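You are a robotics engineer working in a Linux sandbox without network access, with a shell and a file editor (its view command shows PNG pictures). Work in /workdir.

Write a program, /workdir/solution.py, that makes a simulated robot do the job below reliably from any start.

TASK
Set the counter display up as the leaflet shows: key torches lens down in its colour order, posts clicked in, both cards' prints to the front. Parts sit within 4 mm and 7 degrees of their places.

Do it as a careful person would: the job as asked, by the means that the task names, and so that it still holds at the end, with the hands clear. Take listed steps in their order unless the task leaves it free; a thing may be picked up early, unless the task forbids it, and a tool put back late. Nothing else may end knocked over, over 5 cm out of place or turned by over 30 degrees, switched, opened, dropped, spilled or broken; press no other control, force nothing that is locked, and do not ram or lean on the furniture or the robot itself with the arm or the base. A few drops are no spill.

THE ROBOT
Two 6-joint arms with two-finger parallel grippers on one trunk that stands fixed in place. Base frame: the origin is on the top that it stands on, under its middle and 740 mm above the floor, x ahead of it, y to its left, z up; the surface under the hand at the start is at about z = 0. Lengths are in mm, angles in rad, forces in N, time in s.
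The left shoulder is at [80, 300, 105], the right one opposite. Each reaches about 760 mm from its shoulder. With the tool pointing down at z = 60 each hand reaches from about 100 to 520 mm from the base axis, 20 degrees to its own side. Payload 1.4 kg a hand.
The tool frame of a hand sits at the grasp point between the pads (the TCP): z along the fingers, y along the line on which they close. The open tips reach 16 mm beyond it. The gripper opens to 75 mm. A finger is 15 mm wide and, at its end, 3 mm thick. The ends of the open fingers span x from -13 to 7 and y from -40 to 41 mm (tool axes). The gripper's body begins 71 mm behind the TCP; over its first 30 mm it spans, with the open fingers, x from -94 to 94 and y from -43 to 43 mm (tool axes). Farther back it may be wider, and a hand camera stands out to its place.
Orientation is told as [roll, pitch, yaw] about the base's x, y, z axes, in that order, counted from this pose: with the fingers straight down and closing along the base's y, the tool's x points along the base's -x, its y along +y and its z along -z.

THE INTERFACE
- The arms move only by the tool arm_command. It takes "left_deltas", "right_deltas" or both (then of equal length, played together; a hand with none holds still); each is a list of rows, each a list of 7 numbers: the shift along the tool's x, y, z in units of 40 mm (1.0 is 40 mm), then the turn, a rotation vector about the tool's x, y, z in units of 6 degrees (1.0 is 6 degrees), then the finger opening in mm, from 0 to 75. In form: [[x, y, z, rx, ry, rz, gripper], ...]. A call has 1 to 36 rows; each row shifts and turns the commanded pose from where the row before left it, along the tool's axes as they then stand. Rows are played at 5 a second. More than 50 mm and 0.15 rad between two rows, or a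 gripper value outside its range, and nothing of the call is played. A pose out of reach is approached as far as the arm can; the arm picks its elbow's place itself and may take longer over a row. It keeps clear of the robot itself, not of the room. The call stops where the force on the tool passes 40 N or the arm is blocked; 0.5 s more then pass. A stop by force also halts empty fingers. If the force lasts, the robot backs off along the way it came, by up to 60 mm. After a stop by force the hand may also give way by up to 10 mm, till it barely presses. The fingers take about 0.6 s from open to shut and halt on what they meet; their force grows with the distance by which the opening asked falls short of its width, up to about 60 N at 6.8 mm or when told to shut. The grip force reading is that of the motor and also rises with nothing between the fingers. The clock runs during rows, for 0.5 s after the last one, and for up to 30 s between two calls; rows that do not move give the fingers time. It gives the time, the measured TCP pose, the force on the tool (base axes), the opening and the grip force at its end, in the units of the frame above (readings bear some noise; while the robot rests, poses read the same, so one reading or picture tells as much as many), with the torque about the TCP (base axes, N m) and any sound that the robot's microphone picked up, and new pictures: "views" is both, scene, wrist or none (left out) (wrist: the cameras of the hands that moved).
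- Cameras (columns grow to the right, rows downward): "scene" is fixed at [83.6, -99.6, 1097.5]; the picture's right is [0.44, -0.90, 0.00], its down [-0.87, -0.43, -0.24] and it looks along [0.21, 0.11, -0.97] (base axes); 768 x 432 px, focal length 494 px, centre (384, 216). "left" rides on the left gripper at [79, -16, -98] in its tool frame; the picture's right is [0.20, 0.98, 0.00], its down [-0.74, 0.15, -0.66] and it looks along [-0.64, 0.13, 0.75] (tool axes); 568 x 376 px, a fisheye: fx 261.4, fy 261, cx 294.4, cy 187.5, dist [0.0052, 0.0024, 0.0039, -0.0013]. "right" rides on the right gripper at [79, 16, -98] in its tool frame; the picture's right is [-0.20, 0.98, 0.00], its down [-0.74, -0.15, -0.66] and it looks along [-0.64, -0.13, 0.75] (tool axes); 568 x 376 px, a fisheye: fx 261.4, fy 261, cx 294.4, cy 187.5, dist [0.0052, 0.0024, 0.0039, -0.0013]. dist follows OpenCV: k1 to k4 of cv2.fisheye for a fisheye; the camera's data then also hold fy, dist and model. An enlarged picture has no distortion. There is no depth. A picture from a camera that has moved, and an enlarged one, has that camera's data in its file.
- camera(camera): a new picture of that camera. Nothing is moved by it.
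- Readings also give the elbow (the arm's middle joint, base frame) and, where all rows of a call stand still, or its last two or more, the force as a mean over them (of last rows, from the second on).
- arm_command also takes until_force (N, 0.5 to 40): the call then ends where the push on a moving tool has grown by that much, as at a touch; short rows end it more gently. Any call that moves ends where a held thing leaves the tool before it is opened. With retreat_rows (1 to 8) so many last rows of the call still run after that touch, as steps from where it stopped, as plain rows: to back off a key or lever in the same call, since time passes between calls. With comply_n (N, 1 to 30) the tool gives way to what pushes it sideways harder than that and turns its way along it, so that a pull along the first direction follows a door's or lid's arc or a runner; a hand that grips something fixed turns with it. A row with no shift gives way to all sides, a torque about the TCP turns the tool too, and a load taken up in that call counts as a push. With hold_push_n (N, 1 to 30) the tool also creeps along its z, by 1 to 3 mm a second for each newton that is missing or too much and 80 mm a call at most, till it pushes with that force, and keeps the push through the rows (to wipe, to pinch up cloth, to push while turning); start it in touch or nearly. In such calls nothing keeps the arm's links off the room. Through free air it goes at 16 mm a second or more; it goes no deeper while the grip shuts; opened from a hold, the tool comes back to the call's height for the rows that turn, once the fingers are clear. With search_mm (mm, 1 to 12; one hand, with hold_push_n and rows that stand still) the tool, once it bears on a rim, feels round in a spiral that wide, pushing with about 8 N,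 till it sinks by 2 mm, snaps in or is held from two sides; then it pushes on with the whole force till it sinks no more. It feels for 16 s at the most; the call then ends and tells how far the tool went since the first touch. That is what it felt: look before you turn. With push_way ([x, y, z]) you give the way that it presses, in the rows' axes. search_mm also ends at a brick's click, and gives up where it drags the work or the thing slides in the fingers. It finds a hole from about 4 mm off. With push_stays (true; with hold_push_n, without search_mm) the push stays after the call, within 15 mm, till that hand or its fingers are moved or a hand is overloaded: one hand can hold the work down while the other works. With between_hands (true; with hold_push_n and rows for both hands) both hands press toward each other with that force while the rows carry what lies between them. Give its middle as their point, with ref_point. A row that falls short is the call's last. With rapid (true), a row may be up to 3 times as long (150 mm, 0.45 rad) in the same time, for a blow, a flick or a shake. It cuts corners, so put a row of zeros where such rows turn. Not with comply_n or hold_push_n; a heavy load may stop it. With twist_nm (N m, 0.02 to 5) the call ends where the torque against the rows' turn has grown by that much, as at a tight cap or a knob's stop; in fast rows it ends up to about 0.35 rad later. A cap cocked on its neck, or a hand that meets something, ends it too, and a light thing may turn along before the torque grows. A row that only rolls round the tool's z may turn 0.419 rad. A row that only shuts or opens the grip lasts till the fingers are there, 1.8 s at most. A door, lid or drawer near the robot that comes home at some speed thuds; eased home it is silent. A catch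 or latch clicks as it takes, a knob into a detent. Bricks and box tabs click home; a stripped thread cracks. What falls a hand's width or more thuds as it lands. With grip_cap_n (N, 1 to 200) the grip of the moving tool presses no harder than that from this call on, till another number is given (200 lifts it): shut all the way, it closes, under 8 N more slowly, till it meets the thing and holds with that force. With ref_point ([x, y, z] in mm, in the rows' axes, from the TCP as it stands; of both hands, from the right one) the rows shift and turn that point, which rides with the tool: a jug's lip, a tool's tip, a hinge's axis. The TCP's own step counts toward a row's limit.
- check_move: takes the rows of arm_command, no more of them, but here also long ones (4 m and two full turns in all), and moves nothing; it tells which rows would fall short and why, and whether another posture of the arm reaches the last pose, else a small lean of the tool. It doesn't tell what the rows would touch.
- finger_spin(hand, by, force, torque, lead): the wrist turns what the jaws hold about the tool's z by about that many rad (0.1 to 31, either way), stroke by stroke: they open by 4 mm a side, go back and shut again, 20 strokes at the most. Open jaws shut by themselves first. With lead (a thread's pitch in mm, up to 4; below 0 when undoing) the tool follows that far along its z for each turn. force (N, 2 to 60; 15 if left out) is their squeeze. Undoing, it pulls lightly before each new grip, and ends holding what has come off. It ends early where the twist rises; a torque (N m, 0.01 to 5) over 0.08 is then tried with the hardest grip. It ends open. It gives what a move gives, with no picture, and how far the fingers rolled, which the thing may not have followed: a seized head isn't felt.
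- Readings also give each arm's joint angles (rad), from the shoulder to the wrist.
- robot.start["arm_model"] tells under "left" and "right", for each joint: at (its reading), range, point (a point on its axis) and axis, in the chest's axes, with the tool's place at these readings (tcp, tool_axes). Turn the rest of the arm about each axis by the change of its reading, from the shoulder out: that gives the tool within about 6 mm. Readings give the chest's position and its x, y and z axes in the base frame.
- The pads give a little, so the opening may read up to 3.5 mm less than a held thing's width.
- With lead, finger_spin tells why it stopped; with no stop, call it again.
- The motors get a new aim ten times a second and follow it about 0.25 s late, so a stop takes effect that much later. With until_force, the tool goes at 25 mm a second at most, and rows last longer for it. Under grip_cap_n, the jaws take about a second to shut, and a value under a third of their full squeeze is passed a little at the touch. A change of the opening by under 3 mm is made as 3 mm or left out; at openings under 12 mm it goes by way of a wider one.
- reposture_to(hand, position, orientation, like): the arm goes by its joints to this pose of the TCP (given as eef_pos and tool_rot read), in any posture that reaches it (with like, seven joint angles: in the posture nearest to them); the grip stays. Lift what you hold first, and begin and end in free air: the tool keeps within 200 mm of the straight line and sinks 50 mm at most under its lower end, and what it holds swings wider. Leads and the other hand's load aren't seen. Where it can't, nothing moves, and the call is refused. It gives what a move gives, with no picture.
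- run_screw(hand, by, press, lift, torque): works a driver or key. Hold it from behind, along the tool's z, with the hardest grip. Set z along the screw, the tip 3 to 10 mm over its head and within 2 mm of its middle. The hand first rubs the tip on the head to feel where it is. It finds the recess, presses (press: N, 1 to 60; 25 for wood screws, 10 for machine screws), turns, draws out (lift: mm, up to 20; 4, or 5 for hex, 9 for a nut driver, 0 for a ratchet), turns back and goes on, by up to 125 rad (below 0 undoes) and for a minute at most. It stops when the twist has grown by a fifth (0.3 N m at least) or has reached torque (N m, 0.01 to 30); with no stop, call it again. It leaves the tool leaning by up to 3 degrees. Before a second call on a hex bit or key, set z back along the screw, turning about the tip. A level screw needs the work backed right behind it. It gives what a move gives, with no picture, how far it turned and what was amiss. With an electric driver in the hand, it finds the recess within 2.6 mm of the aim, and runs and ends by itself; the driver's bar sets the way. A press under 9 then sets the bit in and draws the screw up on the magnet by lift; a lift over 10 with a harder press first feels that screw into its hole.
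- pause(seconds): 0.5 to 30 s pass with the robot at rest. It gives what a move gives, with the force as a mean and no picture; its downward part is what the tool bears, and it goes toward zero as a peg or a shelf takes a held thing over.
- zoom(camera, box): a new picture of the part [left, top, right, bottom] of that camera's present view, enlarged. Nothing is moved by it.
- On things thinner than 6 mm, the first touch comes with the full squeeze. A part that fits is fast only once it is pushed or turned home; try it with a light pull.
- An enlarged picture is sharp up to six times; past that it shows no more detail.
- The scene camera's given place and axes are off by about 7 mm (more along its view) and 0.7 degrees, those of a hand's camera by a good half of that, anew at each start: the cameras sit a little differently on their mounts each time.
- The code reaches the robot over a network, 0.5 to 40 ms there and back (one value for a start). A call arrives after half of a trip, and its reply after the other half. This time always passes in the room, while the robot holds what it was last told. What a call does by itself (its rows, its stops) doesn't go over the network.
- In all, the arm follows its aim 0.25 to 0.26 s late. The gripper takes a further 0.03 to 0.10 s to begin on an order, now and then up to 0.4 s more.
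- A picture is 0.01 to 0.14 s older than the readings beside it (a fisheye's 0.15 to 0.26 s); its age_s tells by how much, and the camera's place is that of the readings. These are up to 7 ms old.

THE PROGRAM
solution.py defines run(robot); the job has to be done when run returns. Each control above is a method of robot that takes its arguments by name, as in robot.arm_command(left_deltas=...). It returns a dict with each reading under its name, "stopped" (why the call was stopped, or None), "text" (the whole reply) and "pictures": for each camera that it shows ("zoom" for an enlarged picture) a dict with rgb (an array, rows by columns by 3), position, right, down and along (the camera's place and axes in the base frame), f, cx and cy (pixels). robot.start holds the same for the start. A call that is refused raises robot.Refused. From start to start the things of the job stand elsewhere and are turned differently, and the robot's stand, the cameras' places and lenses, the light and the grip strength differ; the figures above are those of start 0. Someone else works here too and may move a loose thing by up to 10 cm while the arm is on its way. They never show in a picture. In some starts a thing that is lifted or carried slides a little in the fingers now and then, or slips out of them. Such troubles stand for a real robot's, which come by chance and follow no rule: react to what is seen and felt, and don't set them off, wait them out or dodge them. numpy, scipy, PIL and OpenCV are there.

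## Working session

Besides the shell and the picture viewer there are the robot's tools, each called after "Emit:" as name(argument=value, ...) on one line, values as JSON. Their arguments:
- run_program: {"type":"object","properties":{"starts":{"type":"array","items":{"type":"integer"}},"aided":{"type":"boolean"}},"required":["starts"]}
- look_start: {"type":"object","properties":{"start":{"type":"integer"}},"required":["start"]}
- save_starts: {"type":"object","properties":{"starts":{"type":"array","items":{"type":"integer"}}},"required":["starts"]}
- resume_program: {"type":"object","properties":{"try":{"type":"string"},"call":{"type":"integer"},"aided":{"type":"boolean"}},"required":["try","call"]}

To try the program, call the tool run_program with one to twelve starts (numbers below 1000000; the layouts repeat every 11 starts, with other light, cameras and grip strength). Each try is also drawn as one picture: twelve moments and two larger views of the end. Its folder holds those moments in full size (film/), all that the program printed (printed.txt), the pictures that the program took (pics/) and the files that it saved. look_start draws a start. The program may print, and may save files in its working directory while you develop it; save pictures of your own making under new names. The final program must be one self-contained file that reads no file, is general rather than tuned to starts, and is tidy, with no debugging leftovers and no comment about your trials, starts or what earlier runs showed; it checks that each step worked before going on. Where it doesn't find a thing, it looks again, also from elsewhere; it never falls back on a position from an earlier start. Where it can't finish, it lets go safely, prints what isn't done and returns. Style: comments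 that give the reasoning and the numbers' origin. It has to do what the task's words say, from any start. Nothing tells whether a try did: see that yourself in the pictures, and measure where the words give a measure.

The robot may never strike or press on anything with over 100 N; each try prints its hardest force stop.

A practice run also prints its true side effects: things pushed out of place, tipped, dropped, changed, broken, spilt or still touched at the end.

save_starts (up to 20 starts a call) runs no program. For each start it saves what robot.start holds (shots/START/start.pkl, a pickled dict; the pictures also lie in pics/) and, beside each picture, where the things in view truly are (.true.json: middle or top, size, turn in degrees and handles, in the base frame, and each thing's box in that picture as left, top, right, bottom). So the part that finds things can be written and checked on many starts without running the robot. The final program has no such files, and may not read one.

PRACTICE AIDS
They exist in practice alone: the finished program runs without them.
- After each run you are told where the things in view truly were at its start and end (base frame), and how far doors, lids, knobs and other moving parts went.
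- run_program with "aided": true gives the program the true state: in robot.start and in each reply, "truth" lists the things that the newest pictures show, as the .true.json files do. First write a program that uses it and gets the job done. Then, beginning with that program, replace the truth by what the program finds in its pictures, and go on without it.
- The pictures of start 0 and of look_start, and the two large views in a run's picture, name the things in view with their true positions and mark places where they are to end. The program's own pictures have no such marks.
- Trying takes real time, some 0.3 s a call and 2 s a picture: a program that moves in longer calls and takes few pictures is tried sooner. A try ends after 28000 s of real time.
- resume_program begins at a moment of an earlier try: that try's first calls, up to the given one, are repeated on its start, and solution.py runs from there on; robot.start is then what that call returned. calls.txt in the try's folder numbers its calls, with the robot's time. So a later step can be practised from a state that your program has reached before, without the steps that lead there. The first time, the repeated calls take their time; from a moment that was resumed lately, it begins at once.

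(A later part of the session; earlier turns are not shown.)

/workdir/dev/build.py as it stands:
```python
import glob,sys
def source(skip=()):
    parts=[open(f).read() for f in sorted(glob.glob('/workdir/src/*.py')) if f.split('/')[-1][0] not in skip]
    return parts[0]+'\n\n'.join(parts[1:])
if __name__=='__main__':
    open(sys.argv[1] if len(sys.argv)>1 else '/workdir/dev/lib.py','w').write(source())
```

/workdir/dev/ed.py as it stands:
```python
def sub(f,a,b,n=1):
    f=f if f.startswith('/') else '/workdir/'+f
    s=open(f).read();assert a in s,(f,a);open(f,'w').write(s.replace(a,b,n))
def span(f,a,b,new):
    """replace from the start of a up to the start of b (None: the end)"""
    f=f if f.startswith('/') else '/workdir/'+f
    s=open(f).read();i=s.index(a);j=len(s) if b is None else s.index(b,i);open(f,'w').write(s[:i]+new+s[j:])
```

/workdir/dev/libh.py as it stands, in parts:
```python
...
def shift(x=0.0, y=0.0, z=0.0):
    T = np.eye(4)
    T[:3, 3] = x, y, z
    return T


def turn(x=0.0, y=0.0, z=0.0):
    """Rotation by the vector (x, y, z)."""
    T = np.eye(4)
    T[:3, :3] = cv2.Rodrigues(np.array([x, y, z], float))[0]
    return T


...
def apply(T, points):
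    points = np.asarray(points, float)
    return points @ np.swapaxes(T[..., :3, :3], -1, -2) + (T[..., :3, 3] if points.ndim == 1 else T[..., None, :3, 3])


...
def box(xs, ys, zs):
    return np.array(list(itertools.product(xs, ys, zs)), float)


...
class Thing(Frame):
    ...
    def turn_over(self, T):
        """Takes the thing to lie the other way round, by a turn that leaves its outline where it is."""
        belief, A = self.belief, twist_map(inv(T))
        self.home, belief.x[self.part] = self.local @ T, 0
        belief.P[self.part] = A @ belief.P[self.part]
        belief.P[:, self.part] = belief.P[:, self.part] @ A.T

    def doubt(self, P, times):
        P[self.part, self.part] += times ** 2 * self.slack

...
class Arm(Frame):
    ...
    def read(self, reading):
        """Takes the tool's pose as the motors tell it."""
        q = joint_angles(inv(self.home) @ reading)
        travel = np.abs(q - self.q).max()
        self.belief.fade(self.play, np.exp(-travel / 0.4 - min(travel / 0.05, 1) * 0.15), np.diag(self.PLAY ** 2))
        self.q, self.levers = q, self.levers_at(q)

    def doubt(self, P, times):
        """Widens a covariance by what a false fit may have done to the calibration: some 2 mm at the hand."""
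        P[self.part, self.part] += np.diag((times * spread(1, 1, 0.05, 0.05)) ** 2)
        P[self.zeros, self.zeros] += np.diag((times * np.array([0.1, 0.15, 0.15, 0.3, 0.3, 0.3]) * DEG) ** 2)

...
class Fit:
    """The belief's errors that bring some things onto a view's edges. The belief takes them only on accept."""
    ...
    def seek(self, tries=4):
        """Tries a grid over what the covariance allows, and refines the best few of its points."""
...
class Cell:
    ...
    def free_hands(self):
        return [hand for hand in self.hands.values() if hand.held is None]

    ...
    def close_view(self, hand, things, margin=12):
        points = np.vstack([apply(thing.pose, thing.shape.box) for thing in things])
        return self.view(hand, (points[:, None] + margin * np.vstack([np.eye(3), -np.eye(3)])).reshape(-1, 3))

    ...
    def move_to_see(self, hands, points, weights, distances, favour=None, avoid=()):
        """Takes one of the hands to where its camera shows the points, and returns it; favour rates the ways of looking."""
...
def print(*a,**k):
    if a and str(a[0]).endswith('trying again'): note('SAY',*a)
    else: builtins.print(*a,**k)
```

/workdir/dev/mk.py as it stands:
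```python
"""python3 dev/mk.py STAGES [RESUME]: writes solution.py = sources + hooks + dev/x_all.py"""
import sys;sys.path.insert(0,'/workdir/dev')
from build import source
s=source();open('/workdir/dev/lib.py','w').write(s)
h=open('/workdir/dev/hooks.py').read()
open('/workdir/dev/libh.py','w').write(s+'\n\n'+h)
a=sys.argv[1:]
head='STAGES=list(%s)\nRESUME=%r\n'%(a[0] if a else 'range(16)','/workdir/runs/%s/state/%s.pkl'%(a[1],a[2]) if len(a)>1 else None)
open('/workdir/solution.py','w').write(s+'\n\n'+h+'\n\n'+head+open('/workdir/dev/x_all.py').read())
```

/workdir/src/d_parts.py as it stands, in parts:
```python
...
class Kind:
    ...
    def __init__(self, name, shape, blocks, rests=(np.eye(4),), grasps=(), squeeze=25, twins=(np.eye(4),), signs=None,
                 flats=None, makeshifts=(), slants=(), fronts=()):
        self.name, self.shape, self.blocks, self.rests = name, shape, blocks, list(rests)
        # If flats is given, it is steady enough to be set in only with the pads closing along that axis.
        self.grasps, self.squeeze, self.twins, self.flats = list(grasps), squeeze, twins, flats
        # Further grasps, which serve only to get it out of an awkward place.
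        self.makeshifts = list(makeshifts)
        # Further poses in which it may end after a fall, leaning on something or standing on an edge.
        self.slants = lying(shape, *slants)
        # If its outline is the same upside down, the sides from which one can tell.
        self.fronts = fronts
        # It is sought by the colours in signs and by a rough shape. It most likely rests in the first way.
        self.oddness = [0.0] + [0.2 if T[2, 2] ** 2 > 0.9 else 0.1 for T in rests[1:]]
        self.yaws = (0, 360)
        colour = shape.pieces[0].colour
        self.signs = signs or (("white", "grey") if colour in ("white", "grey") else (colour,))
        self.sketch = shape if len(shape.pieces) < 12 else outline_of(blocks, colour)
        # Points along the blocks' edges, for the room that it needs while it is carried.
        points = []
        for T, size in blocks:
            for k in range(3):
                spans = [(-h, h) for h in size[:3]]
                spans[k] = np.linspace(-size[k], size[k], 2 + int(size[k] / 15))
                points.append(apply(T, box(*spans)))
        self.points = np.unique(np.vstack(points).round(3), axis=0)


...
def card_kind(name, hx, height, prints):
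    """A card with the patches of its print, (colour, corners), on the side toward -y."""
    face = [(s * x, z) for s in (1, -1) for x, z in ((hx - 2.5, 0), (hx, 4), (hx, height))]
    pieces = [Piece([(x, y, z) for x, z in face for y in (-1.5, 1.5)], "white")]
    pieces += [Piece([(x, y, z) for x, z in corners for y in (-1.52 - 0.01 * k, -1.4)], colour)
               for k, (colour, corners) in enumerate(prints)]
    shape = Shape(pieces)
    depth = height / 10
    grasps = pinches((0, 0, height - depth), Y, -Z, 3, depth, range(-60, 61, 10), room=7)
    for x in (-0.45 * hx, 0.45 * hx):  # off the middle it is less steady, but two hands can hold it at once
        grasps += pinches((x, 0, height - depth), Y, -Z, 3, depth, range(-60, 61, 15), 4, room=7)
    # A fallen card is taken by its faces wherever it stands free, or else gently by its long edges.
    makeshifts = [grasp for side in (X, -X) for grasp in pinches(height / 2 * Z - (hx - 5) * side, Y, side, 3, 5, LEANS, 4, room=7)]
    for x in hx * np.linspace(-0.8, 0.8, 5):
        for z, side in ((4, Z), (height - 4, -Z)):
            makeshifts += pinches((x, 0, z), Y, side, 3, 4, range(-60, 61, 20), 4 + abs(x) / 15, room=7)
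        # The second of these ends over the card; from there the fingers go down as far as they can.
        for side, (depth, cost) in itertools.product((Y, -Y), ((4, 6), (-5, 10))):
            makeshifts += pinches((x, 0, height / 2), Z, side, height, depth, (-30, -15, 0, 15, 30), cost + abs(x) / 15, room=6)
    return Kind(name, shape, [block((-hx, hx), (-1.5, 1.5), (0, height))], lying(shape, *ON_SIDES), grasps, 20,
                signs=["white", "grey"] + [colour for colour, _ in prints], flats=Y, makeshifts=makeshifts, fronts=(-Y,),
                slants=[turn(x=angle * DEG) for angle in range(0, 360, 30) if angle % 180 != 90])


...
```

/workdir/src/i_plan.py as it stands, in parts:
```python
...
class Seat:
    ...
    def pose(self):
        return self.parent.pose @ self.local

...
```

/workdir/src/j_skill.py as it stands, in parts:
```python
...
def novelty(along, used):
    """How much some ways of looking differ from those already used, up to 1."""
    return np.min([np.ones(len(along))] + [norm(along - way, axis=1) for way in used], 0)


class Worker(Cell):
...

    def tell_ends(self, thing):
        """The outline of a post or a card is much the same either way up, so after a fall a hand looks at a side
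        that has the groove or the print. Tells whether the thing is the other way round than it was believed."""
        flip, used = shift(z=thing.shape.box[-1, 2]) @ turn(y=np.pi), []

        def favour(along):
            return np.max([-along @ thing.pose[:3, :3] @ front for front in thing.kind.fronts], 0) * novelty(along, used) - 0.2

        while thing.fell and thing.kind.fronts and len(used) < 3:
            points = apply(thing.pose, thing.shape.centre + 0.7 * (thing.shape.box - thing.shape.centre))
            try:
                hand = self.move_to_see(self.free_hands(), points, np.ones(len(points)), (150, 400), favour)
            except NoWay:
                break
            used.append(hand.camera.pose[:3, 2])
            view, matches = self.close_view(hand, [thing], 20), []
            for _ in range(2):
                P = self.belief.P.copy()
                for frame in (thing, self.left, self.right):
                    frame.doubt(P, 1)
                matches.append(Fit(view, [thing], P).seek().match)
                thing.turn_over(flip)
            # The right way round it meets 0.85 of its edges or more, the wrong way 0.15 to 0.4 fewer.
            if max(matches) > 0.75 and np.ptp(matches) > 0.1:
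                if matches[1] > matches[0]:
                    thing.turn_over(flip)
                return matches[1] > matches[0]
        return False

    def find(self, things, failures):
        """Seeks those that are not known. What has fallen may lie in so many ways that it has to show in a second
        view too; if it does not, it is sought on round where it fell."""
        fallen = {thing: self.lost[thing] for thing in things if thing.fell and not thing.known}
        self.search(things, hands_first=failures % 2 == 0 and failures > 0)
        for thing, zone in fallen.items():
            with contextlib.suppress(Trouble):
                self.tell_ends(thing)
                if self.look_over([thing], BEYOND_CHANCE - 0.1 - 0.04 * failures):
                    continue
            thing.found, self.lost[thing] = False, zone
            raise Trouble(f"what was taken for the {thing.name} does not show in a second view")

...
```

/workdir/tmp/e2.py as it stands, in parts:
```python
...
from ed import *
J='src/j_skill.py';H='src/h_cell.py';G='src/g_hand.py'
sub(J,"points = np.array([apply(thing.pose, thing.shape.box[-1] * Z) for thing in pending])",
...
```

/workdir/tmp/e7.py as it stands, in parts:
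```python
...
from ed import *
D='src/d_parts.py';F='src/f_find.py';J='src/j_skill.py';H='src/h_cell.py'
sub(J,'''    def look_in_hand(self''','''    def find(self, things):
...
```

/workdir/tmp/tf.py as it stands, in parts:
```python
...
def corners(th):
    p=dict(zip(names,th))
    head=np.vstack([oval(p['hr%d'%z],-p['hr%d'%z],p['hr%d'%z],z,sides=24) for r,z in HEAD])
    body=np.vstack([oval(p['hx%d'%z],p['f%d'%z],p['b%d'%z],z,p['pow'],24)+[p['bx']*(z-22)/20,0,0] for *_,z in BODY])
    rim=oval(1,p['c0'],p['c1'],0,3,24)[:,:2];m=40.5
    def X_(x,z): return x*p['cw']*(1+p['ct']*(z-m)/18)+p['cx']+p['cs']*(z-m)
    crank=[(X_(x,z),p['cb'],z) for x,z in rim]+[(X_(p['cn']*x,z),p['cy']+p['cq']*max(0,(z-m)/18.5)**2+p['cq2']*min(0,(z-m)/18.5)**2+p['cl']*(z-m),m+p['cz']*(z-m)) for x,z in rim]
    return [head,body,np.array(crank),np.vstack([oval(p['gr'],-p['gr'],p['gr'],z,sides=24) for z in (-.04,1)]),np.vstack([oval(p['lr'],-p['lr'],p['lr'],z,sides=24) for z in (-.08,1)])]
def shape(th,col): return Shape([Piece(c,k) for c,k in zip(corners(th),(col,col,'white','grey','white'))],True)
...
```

```bash
cd /workdir && df -h . | tail -1 && du -sh runs && python3 - <<'E'
import sys;sys.path.insert(0,'dev')
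print(open('dev/ed.py').read())
E
cat src/g_hand.py
```

```text
/dev/vda        252G   61G   21G  75% /
59G	runs
def sub(f,a,b,n=1):
    f=f if f.startswith('/') else '/workdir/'+f
    s=open(f).read();assert a in s,(f,a);open(f,'w').write(s.replace(a,b,n))
def span(f,a,b,new):
    """replace from the start of a up to the start of b (None: the end)"""
    f=f if f.startswith('/') else '/workdir/'+f
    s=open(f).read();i=s.index(a);j=len(s) if b is None else s.index(b,i);open(f,'w').write(s[:i]+new+s[j:])

# ----------------------------------------------------------------------------
# Moving a hand
# ----------------------------------------------------------------------------
def pose_in(reply, side):
    T = shift(*reply[side + "_eef_pos"])
    T[:3, :3] = Rotation.from_euler("xyz", reply[side + "_tool_rot"]).as_matrix()
    return T @ POINTING_DOWN


def camera_in(picture):
    T = shift(*picture["position"])
    T[:3, :3] = Rotation.from_matrix(np.array([picture["right"], picture["down"], picture["along"]]).T).as_matrix()
    return T


def straight(A, B, pace, swing=0.12):
    """Poses from A to B, at most pace mm and swing rad apart."""
    distance, angle = apart(A, B)
    n = int(np.ceil(max(distance / pace, angle / swing, 1)))
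    return [between(A, B, (k + 1) / n) for k in range(n)]


def released(width):
    """The opening that lets go: 4 mm a side, less for a card, which has the torches close behind it."""
    return np.minimum(width + np.minimum(width + 2, 8), 75)


class Hand(Arm):
    """An arm with its controls. It keeps the commanded pose, since rows count from there."""

    # A joint comes to rest this far behind its command (rad); measured on stairs of small steps.
    FRICTION = np.array([0.002, 0.0035, 0.002, 0.004, 0.0045, 0.0045])
    # The joints' springs (N m/rad), from the torques read while pressing.
    STIFFNESS = np.array([80, 80, 80, 10, 10, 10])
    # Points whose travel stands for that of the whole hand.
    OUTLIERS = np.array([(0, 0, 0), (90, 0, -100), (-90, 0, -100), (-44, 0, -200)], float)

    def __init__(self, cell, side, start):
        foot = np.add(start["chest position"], start["arm_model"][side]["point"][0])
        super().__init__(cell.belief, side, shift(*foot[:2].round()))
        self.cell, self.aim, self.ordered = cell, pose_in(start, side), 75.0
        self.droop, self.held_width, self.failures, self.refusals = np.zeros(6), 0.0, 0, []
        self.seats = set()  # those that the held thing came from or is bound for
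        # Drawn back and raised, the left arm also turned away from the work.
        self.rest = np.array([0.5 if side == "left" else 0.0, -0.65, 1.8, 1.25, 0, 0])
        self.take(start)

    def take(self, reply):
        self.read(pose_in(reply, self.side))
        self.opening = reply[self.side + "_gripper_width"]

    def bodies(self):
        """What the cameras see of the arm; the fingers come first."""
        fingers = [Fixture(shape, shift(y=side * self.opening / 2), self) for side, shape in zip((1, -1), FINGER_SHAPES)]
        return fingers + [Fixture(shape, np.eye(4), self) for shape in (WRIST_SHAPE, CAMERA_SHAPES[self.side])] + [
            Fixture(shape, self.frames()[k]) for k, shape in LINK_SHAPES.items()]

    def load(self):
        return () if self.held is None else apply(self.held.local, self.held.kind.points)

    def grasp(self):
        """The present hold, told like one of a kind's grasps."""
        return inv(self.held.local), self.held_width, released(self.held_width), 0.0

    def emptied(self):
        return self.opening < max(self.held_width - 8, 0.4 * self.held_width)

    def command(self, poses, opening=None, **options):
        """Plays poses, given as the motors read them. Returns the last reply."""
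        self.ordered = self.ordered if opening is None else float(np.clip(opening, 0, 75))
        for first in range(0, len(poses), 36):
            part = poses[first:first + 36]
            steps = [to_vector(inv(a) @ b) for a, b in zip([self.aim] + part, part)]
            rows = [[*map(float, d[:3] / 40), *map(float, d[3:] / (6 * DEG)), self.ordered] for d in steps]
            reply = self.cell.call("arm_command", **{self.side + "_deltas": rows}, **options)
            short = "out of reach" in reply["text"]
            if short:
                self.refusals.append(joint_angles(inv(self.home) @ part[-1]))
            # After a stop, a row that fell short or a call that feels its way, the command is where the tool is.
            gave = reply["stopped"] or short or "hold_push_n" in options
            self.aim = self.reading(self.q) if gave else part[-1]
            if self.held is not None and self.emptied():
                raise Trouble(f"the {self.held.name} has left the {self.side} hand")
            if short or (reply["stopped"] and "until_force" not in options):
                raise Trouble(f"the {self.side} arm stopped short: {reply['stopped'] or 'out of reach'}")
        return reply

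    def jaws(self, opening, squeeze=200):
        """Opens to that width, or shuts with that force."""
        self.command([self.aim] * 2, opening, grip_cap_n=squeeze)

    def aim_at(self, pose):
        """The command under which the tool comes to rest at this true pose, and the posture there."""
        q = self.posture(pose)
        if leeway(q) < -0.02:
            raise NoWay(f"the {self.side} arm cannot reach a pose")
        lead = self.droop + self.FRICTION * np.tanh((q - self.q) / 0.004)
        return self.reading(np.clip(q + lead, LOWEST, HIGHEST)), q

    def glide(self, pose, pace=20.0, free=True, **options):
        """Goes straight to a true pose. In free air, what it misses by goes into the next aim."""
        aim, q = self.aim_at(pose)
        reply = self.command(straight(self.aim, aim, pace), **options)
        if free:
            self.droop = np.clip(self.droop + 0.6 * (q - self.q), -0.06, 0.06)
        return reply

    def pressing(self, q, point, force):
        """The command under which the hand, in the postures q, presses straight down at a point: each joint is
        told just so far beyond. A command that merely lay lower would also push sideways, enough to tip the display."""
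        levers = [np.cross(T[..., :3, joint[1]], point - T[..., :3, 3])[..., 2] for T, joint in zip(self.frames_at(q), JOINTS)]
        return q - force * np.stack(levers, -1) / 1000 / self.STIFFNESS

    def strength(self, q, point):
        """The hardest such push (N). The robot takes an arm for blocked that is some 140 mm or 0.5 rad behind its command."""
        forces = np.arange(2, 47, 4)
        aims = np.array([self.pressing(q, point, force) for force in forces])
        lag = inv(self.reading(q)) @ self.reading(aims)
        able = (norm(lag[..., :3, 3], axis=-1) < 135) & (np.trace(lag, axis1=-2, axis2=-1) > 2 + 2 * np.cos(0.5)) & (leeway(aims) > -0.03)
        return forces[np.maximum(able.cumprod(0).sum(0) - 1, 0)]

    def press(self, q, point, force):
        aim = self.reading(np.clip(self.pressing(q, point, force) + self.droop, LOWEST, HIGHEST))
        self.command(straight(self.aim, aim, 8) + [aim] * 2)

    def trace(self, postures):
        """Goes slowly through postures that lie close together."""
        poses = [self.aim]
        for pose in self.reading(np.clip(postures + self.droop, LOWEST, HIGHEST)):
            poses += straight(poses[-1], pose, 15, 0.08)
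        self.command(poses[1:])

    def settle(self, pose, near, point=(0, 0, 0), axis=Z, tries=5):
        """Goes to a pose till a point of the tool is that near to its place, and twice as near across an axis."""
        for _ in range(tries):
            miss = apply(self.pose, point) - apply(pose, point)
            along = miss @ axis
            if norm(miss - along * axis) < near and abs(along) < 2 * near and apart(self.pose, pose)[1] < 0.015 * near:
                return
            self.glide(pose)

    def strides(self, a, b):
        """How far the hand goes (mm) between postures."""
        points = [apply(joint_frames(q)[6], self.OUTLIERS) for q in (a, b)]
        return norm(points[0] - points[1], axis=-1).max(-1)

    def route(self, goal, obstacles, opening, margin=18.0):
        """Postures from here to the goal that keep the margin: the shortest way over a net of trial postures."""
        ends, load = np.array([self.q, goal]), self.load()
        at_ends = self.clearance(ends, obstacles, opening, load=load)

        def spare(q):
            # Close to an end the way needs little more room than the end itself has.
            needed = np.min([0.8 * min(gap, 1.25 * gap) - 1 + 0.2 * self.strides(q, end) for gap, end in zip(at_ends, ends)], 0)
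            return np.minimum(self.clearance(q, obstacles, opening, load=load) - np.minimum(needed, margin),
                              leeway(q) - min(leeway(ends).min() - 0.01, 0.03))

        def leg(a, b):
            return np.linspace(a, b, 3 + int(np.abs(b - a) @ (500, 500, 400, 250, 200, 100) / 20))

        if spare(leg(*ends)).min() > 0:
            return ends
        random, tools = self.cell.random, self.frames_at(ends)[6]
        raised = [moved(T, way * d) for T in tools for way in (Z, -T[:3, 2]) for d in (15, 35, 60, 100, 150)]
        raised = self.posture(np.array(raised))
        for count in (40, 100, 250):
            along = np.clip(random.uniform(-0.3, 1.3, (6 * count, 1)), 0, 1)
            nodes = ends[0] + along * (goal - ends[0]) + random.normal(size=(6 * count, 6)) * random.uniform(0.05, 0.6, (6 * count, 1))
            nodes = np.vstack([raised, nodes])
            nodes = nodes[leeway(nodes) > 0.02]
            nodes = np.vstack([ends, nodes[spare(nodes) > 0][:count]])
            lengths = norm((nodes[:, None] - nodes) * (1, 1, 1, 0.7, 0.7, 0.4), axis=2) + 0.05
            clear = set()
            for _ in range(4 * count):
                total, before = dijkstra(lengths, indices=0, return_predecessors=True)
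                if not np.isfinite(total[1]):
                    break
                way = [1]
                while way[0]:
                    way.insert(0, before[way[0]])
                for a, b in zip(way, way[1:]):
                    if (a, b) not in clear and spare(leg(nodes[a], nodes[b])).min() <= 0:
                        lengths[a, b] = lengths[b, a] = np.inf
                        break
                    clear.add((a, b))
                else:
                    return nodes[way]
        raise NoWay(f"no free way for the {self.side} arm")

    def make_room(self, postures, opening):
        """Parks the other arm if it is idle and in the way of these postures, turned aside if need be."""
        other = self.cell.other(self)

        def gap(q):
            return min(self.clearance(postures, Obstacles(other.blocks(q), -np.inf), opening, load=self.load()).min(), 30)

        if other.held is None and gap(other.q) < 30:
            rests = other.rest + np.outer((0, -0.5, 0.5, -1, 1), np.eye(6)[0])
            free = other.clearance(rests, Obstacles(self.cell.fixed_blocks()), other.opening) > 20
            rest = max(rests[free], key=lambda rest: gap(rest) // 10, default=other.rest)
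            if np.abs(other.q - rest).max() > 0.1:
                other.travel(rest, yielding=True)

    def travel(self, goal, opening=None, yielding=False):
        """Goes to a posture round all that is known, more slowly where there is little room."""
        widest = max(opening or 0, self.opening)
        if not yielding:
            self.make_room(np.linspace(self.q, goal, 20), widest)
        obstacles = self.cell.obstacles(self, transit=True)
        way, poses = self.route(goal, obstacles, widest), []
        for a, b in zip(way, way[1:]):
            q = np.linspace(a, b, 60)
            tools = self.reading(q)
            pace = np.clip(self.clearance(q[1:], obstacles, widest, load=self.load()) + 10, 15, 45)
            swing = Rotation.from_matrix(np.swapaxes(tools[1:, :3, :3], 1, 2) @ tools[:-1, :3, :3]).magnitude()
            rows = np.maximum.reduce([self.strides(q[1:], q[:-1]) / pace, swing / 0.13, np.full(59, np.abs(b - a).max() / 59 / 0.16)])
            rows = np.r_[0, np.cumsum(rows)] + 1e-9 * np.arange(60)
            # Half a row at each end of a leg eases the start and keeps the late arm from cutting the corner.
            at = np.linspace(0, rows[-1], 2 * int(np.ceil(rows[-1])) + 1)
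            t = np.interp(np.r_[at[1::2], rows[-1]], rows, np.linspace(0, 1, 60))
            poses += list(self.reading(a + t[:, None] * (b - a)))
        self.command(straight(self.aim, poses[0], 20) + poses[1:], opening)
        self.droop = np.clip(goal - self.q - self.FRICTION * np.tanh((goal - way[-2]) / 0.004), -0.06, 0.06) * 0.7

    def park(self):
        self.travel(self.rest, yielding=True)

    def rise(self):
        """From the start straight up over the posts' height; the wrist gets that high only when it leans."""
        self.glide(shift(*self.pose[:2, 3], 210) @ turn(z=self.q[0]) @ turn(y=-20 * DEG) @ POINTING_DOWN)

    def way_out(self, tool, opening):
        """The freest straight way (a vector) on which the open fingers come to a grasp or leave it."""
        self.make_room(self.posture(tool[None]), opening)
        obstacles, back = self.cell.obstacles(self), tool[:3, :3] @ FINGER_BACK
        # Straight back or up is best; else any way will do that keeps the fingers in their planes.
        ways = [back, Z, -tool[:3, 2], unit(Z - tool[:3, 2])] + [(tool @ turn(y=a * DEG))[:3, 2] for a in range(0, 360, 30)]
        options = []
        for (k, way), length in itertools.product(enumerate(ways), (28, 50)):
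            q = self.posture(moved(tool, np.outer(np.linspace(0.15, 1, 7), way * length)))
            spare = leeway(q).min()
            if spare > min(0.01, leeway(self.posture(tool))):
                gaps = self.clearance(q, obstacles, opening, True)
                worth = min(gaps.min(), 3) * 2 + min(gaps[-1], 10) / 2 + min(gaps[-1], 25) / 8 + min(spare, 0.1) * 30 + length / 25
                options.append((worth - 1.5 * (k > 3), way * length))
        worth, way = max(options, key=lambda option: option[0], default=(-np.inf, None))
        if worth < -20:
            raise NoWay(f"the {self.side} arm has no way in or out")
        return way

    def back_out(self):
        """Draws the open fingers back, farther if they are still beside something."""
        for _ in range(3):
            self.glide(moved(self.pose, self.way_out(self.pose, self.opening)), pace=10)
            if self.clearance(self.q[None], self.cell.obstacles(self), self.opening, True)[0] > 6:
                return
```

```bash
cd /workdir && du -sh runs/046_start171/* runs/047_start2011/* | head -20; for d in runs/0[0-3]*_start*; do rm -rf $d/pics $d/snap; done; df -h . | tail -1
python3 - <<'E'
import sys;sys.path.insert(0,'dev')
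from ed import *
span('src/j_skill.py','    def tell_ends(self, thing):','    def find(self, things, failures):','''    def tell_ends(self, thing):
        """The outline of a post or a card is much the same either way up, so after a fall a hand looks at a side that
        shows the groove, the print or the cut corners. Tells whether it is the other way round than it was believed."""
        flip, used, lead = shift(z=thing.shape.box[-1, 2]) @ turn(y=np.pi), [], 0.0

        def favour(along):
            return np.max([-along @ thing.pose[:3, :3] @ front for front in thing.kind.fronts], 0) * novelty(along, used) - 0.2

        while thing.fell and thing.kind.fronts and len(used) < 3 and abs(lead) < 0.1:
            points = apply(thing.pose, thing.shape.centre + 0.7 * (thing.shape.box - thing.shape.centre))
            try:
                hand = self.move_to_see(self.free_hands(), points, np.ones(len(points)), (150, 400), favour)
            except NoWay:
                break
            used.append(hand.camera.pose[:3, 2])
            view, matches = self.close_view(hand, [thing], 20), []
            for _ in range(2):
                P = self.belief.P.copy()
                for frame in (thing, self.left, self.right):
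                    frame.doubt(P, 1)
                matches.append(Fit(view, [thing], P).seek().match)
                thing.turn_over(flip)
            # The right way round it meets 0.85 of its edges or more; the wrong way 0.15 to 0.4 fewer, or 0.05 to 0.1
            # fewer on a card's bare back.
            lead += (matches[1] - matches[0]) * (max(matches) > 0.75)
        if lead > 0.07:
            thing.turn_over(flip)
        return lead > 0.07

''')
sub('src/d_parts.py','fronts=(-Y,),','fronts=(-Y, 0.7 * Y),')
sub('src/d_parts.py',"        # If its outline is the same upside down, the sides from which one can tell.","        # If its outline is much the same upside down, the sides from which one can tell, the better the longer.")
E
cat src/i_plan.py; cat dev/sum.py
```

```text
20K	runs/046_start171/calls.txt
2.8M	runs/046_start171/film
1.4M	runs/046_start171/film.png
158M	runs/046_start171/pics
4.0K	runs/046_start171/printed.txt
156K	runs/046_start171/solution.py
12K	runs/047_start2011/calls.txt
3.0M	runs/047_start2011/film
1.4M	runs/047_start2011/film.png
60K	runs/047_start2011/log.txt
15M	runs/047_start2011/look
82M	runs/047_start2011/pics
4.0K	runs/047_start2011/printed.txt
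139M	runs/047_start2011/snap
168K	runs/047_start2011/solution.py
2.2M	runs/047_start2011/start.pkl
50M	runs/047_start2011/state
/dev/vda        252G   27G   55G  34% /
# ----------------------------------------------------------------------------
# Choosing hands and grasps
# ----------------------------------------------------------------------------
class Seat:
    """Where a part belongs: its pose on a parent, how deep it goes in there, other parts that guide it, and
    how high above its place a catch holds it till it is pressed."""

    def __init__(self, parent, local, depth, guides=(), catch=0.0):
        self.parent, self.local, self.depth, self.guides, self.catch = parent, local, depth, guides, catch
        self.clicked = False

    @property
    def pose(self):
        return self.parent.pose @ self.local

    def miss(self, thing):
        """How far a thing's middle and its turn are off."""
        middle = shift(*thing.shape.centre)
        return min((apart(self.pose @ twin @ middle, thing.pose @ middle) for twin in thing.kind.twins), key=lambda m: m[1])

    def receive(self, thing):
        slack = CAUGHT if self.catch else SPUN if thing.shape.smooth else LIFTED
        spun = yaw_of(inv(self.pose) @ thing.pose) * thing.shape.smooth
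        thing.put(self.pose @ shift(z=self.catch * (not self.clicked)) @ turn(z=spun), slack / 2, slack, self.parent)
        thing.seat = self

    def holds(self, thing, distance, angle):
        fast = self.clicked or not self.catch
        return thing.seat is self and thing.known and fast and all(np.less(self.miss(thing), (distance, angle * DEG)))


def shortfall(value, least, ample):
    """A cost that is 0 from ample on, grows to 4 at least, and bars what lies under that."""
    return np.where(value > least, 4 * (np.maximum(ample - value, 0) / (ample - least)) ** 2, np.inf)


def room(kind, poses, blocks):
    """The gap between a thing at these poses and some blocks, up to 150 mm."""
    return Obstacles(blocks, -np.inf).clearance(apply(poses, kind.points), 0, 150)


class Plan:
    """The next step that brings a thing toward its seat.

    Working back from the seat, it keeps for each hand and grasp the cost of finishing and the step that begins
    it: setting the thing in, handing it over, or laying it on the table to take it anew. A torch lies on the
    flats by which it has to be set in, and many parts lie out of the reach of the hand that sets them.
    After a failure, chance costs up to whim keep it from trying the same again."""

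    def __init__(self, cell, thing, whim=0.0, without=()):
        self.cell, self.thing, self.whim = cell, thing, whim
        self.holder = thing.parent if isinstance(thing.parent, Hand) else None
        # A fallen thing may have been taken so oddly that the other hand needs one of the better makeshifts too.
        self.usual = thing.kind.grasps + [grasp for grasp in thing.kind.makeshifts if thing.fell and grasp[3] < 5]
        self.grasps = self.usual + (thing.kind.makeshifts if self.holder is None else [self.holder.grasp()])
        self.tools, self.widths, self.openings, costs = map(np.array, zip(*self.grasps))
        self.blocks = cell.fixed_blocks() + cell.thing_blocks([thing, *without])
        self.obstacles = Obstacles(self.blocks)
        own = Obstacles(placed(inv(thing.pose), [b for member in cell.group(thing) for b in member.blocks()]), -np.inf)
        self.costs = {}
        for hand in cell.hands.values():
            gaps = np.minimum(hand.hand_clearance(self.tools, own, self.openings, True),
                              hand.hand_clearance(self.tools, own, self.widths + 8, True))
            self.costs[hand] = np.where(gaps > 1, costs + whim * cell.random.random(len(costs)), np.inf)
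            if self.holder:
                self.costs[hand][-1] = 0 if hand is self.holder else np.inf

    def access(self, hand, poses, lift, openings):
        """What it costs to have the thing at each pose in each grasp, and lifted from there (poses x grasps)."""
        tools = np.asarray(poses)[:, None] @ self.tools
        able = np.isfinite(self.costs[hand]) & (apply(tools, (-44, 0, -100))[..., 2] > 50)
        q = hand.posture(np.array([tools[able], moved(tools[able], lift * Z)]))
        costs, openings = shortfall(leeway(q).min(0), 0.03, 0.25), np.broadcast_to(openings, able.shape)[able]
        for refused in hand.refusals:
            costs += 8 * (np.abs(q[0] - refused).max(1) < 0.2)
        reached = np.flatnonzero(np.isfinite(costs))
        for k in np.array_split(reached, range(1000, len(reached), 1000)) if len(reached) else ():
            costs[k] += shortfall(np.minimum(hand.clearance(q[0, k], self.obstacles, openings[k], True),
                                             hand.clearance(q[1, k], self.obstacles, openings[k]) + 1), 0.8, 6)
        result = np.full(able.shape, np.inf)
        result[able] = costs
        return result + self.whim * self.cell.random.random((len(result), 1))

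    def taking(self, hand, poses, lift=30):
        return self.access(hand, poses, lift, self.openings) + self.costs[hand]

    def leaving(self, hand, poses, lift=30):
        return self.access(hand, poses, lift, released(self.widths))

    def picking(self, hand):
        """What each grasp costs where the thing is now. Where room is short, the fingers open less."""
        poses, lift = [self.thing.pose], self.thing.seat.depth + 15 if self.thing.seat else 30
        return np.minimum(self.taking(hand, poses, lift), self.leaving(hand, poses, lift) + self.costs[hand] + 3)[0]

    def weakness(self, hand, poses):
        """A cost for the grasps in which the hand can't press hard on the thing at these poses."""
        q = np.nan_to_num(hand.posture(np.asarray(poses)[:, None] @ self.tools))
        return (46 - hand.strength(q, poses[0][:3, 3])) / 6

    def offer(self, hand, costs, step):
        """Keeps the best of some ways to finish (ways x grasps) where they beat the ones known."""
        for grasp in np.flatnonzero(costs.min(0) < self.finish[hand]):
            way = costs[:, grasp].argmin()
            self.finish[hand][grasp], self.steps[hand][grasp] = costs[way, grasp], step(way)

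    def handovers(self, giver, taker, wanted):
        """Tries poses in the air between the arms, for the taker's best grasps and the giver's wanted ones."""
        random, worth = self.cell.random, self.finish[taker] + self.costs[taker]
        if not (wanted.any() and np.isfinite(worth).any()):
            return
        tools = moved(np.tile(np.eye(4), (2500, 1, 1)), random.uniform((150, -110, 90), (340, 110, 210), (2500, 3)))
        tools[:, :3, :3] = Rotation.from_quat(random.normal(size=(2500, 4))).as_matrix()
        back = shift(*40 * FINGER_BACK)
        costs = shortfall(leeway(taker.posture(np.array([tools, tools @ back]))).min(0), 0.05, 0.3)
        tools, costs = tools[np.isfinite(costs)], costs[np.isfinite(costs)]

        def pairs():
            for second in np.argsort(worth)[:np.isfinite(worth).sum()]:
                hand = Obstacles(placed(self.tools[second], taker.hand_blocks(self.openings[second])), -np.inf)
                pair = shortfall(giver.hand_clearance(self.tools[wanted], hand, released(self.widths[wanted]), True), 3, 12)
                if np.isfinite(pair).any():
                    yield second, np.flatnonzero(wanted)[np.isfinite(pair)], pair[np.isfinite(pair)]

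        for second, firsts, pair in itertools.islice(pairs(), 8):
            poses = tools @ inv(self.tools[second])
            held = poses[:, None] @ self.tools[firsts]
            q = giver.posture(np.array([held, held @ back]))
            total = np.full((len(poses), len(self.tools)), np.inf)
            total[:, firsts] = shortfall(leeway(q).min(0), 0.05, 0.3) + costs[:, None] + pair + worth[second] + 4
            # The rest of the arms is checked only for the best few poses of each grasp.
            checked = np.full(total.shape, np.inf)
            for k, first in enumerate(firsts):
                best = [way for way in np.argsort(total[:, first])[:6] if total[way, first] < self.finish[giver][first]]
                if best:
                    gaps = np.minimum(giver.clearance(q[0, best, k], self.obstacles, 75),
                                      taker.clearance(taker.posture(tools[best]), self.obstacles, 75))
                    checked[best, first] = total[best, first] + shortfall(gaps, 15, 35)
            self.offer(giver, checked, lambda way: ("hand over", poses[way], self.grasps[second]))

    def set_downs(self):
        """Tries free places on the table, in each rest in which the thing is no more than twice as high as wide."""
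        kind, random, finish = self.thing.kind, self.cell.random, {hand: costs.copy() for hand, costs in self.finish.items()}
        for rest, oddness in zip(kind.rests, kind.oddness):
            size = np.ptp(apply(rest, kind.shape.box), axis=0)
            if size[2] > 2 * size[:2].min():
                continue
            x, y, yaw = random.uniform((150, -450, 0), (470, 450, 2 * np.pi), (900, 3)).T
            poses = on_table(x, y, yaw) @ shift(*-apply(rest, kind.shape.centre)[:2]) @ rest
            costs = shortfall(room(kind, poses, self.blocks), 20, 55) + 10 * oddness + 6
            best = np.argsort(costs)[:min(200, np.isfinite(costs).sum())]
            if len(best):
                poses, costs = poses[best], costs[best]
                costs += np.min([(self.taking(hand, poses) + finish[hand]).min(1) for hand in finish], 0)
                for hand in finish:
                    self.offer(hand, self.leaving(hand, poses) + costs[:, None], lambda way: ("lay down", poses[way]))

    def aim_for(self, seat):
        """Begins with the grasps in which a hand can set the thing in directly."""
        twins, flats = self.thing.kind.twins, self.thing.kind.flats
        unsteady = np.zeros(len(self.tools)) if flats is None else 30.0 * (np.abs(self.tools[:, :3, 1] @ flats) < 0.9)
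        if self.holder:
            unsteady[-1] += 6 * self.holder.failures
        self.finish, self.steps = {hand: np.full(len(self.tools), np.inf) for hand in self.costs}, {hand: {} for hand in self.costs}
        for hand in self.costs:
            poses = [seat.pose @ twin for twin in twins]
            costs = self.leaving(hand, poses, seat.depth + 12) + unsteady + (self.weakness(hand, poses) if seat.catch else 0)
            self.offer(hand, costs, lambda way: ("set in", seat, twins[way]))

    def next_step(self, seat):
        """The hand, and what it is to do: (hand, "take", grasp) or the step that begins the cheapest finish."""
        hands = list(self.costs)
        if self.holder:
            begin = {hand: np.r_[np.full(len(self.tools) - 1, np.inf), self.costs[hand][-1]] for hand in hands}
        else:
            begin = {hand: self.picking(hand) for hand in hands}
        # A makeshift is worth following up only if it reaches the thing where it is now.
        for hand in hands:
            self.costs[hand][(np.arange(len(self.tools)) >= len(self.usual)) & np.isinf(begin[hand])] = np.inf
        self.aim_for(seat)
        # Each round lets the thing change hands or grasps once more; that is worth it only while the way is dear.
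        for limit in (7, 16, 26, np.inf):
            hand = min(hands, key=lambda hand: (begin[hand] + self.finish[hand]).min())
            grasp = (begin[hand] + self.finish[hand]).argmin()
            self.cost = begin[hand][grasp] + self.finish[hand][grasp]
            if self.cost < limit:
                return (hand, *(self.steps[hand][grasp] if self.holder else ("take", self.grasps[grasp])))
            if limit < np.inf:
                for giver, taker in (hands, hands[::-1]):
                    self.handovers(giver, taker, np.isfinite(self.costs[giver] if limit == 16 else begin[giver]))
                if limit > 7:
                    self.set_downs()
        raise NoWay(f"no grasp brings the {self.thing.name} to its place")
"""python3 dev/sum.py RUN [STARTS...]: what went amiss in each try"""
import sys,glob,re,os
run=sys.argv[1];want=sys.argv[2:]
for d in sorted(glob.glob('/workdir/runs/%s_start*'%run),key=lambda d:int(d.split('start')[-1])):
    k=d.split('start')[-1]
    if want and k not in want: continue
    if not os.path.exists(d+'/log.txt'): print(k,'no log');continue
    L=open(d+'/log.txt').read().split('\n')
    plans=[l for l in L if ' PLAN ' in l]
    steps={s:sum(' %s cost'%s in l for l in plans) for s in('take','set in','hand over','lay down')}
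    print('== start',k,'layout',int(k)%11,[l for l in L if l.startswith('[')][-1].split(']')[0]+']',steps,'unseen',sum('UNSEEN' in l for l in L),'clear',sum('> clear_away' in l for l in L))
    for l in L:
        if 'stops so far' in l and re.search(r'arm_command None \[.[^,]*stops so far',l): continue
        if 'SAY' in l or 'lower False' in l or '> lose' in l or 'Traceback' in l or ('>>' in l and 'click' not in l and 'snap' not in l) or re.search(r'< (survey|read_leaflet|complete|return_rack|place_base)',l): print('   ',l[:190])
```

```bash
cd /workdir && python3 dev/mk.py; echo "LIMIT=4200" >> solution.py; python3 -c "import runpy;runpy.run_path('solution.py')"
```

```text
(no output)
```

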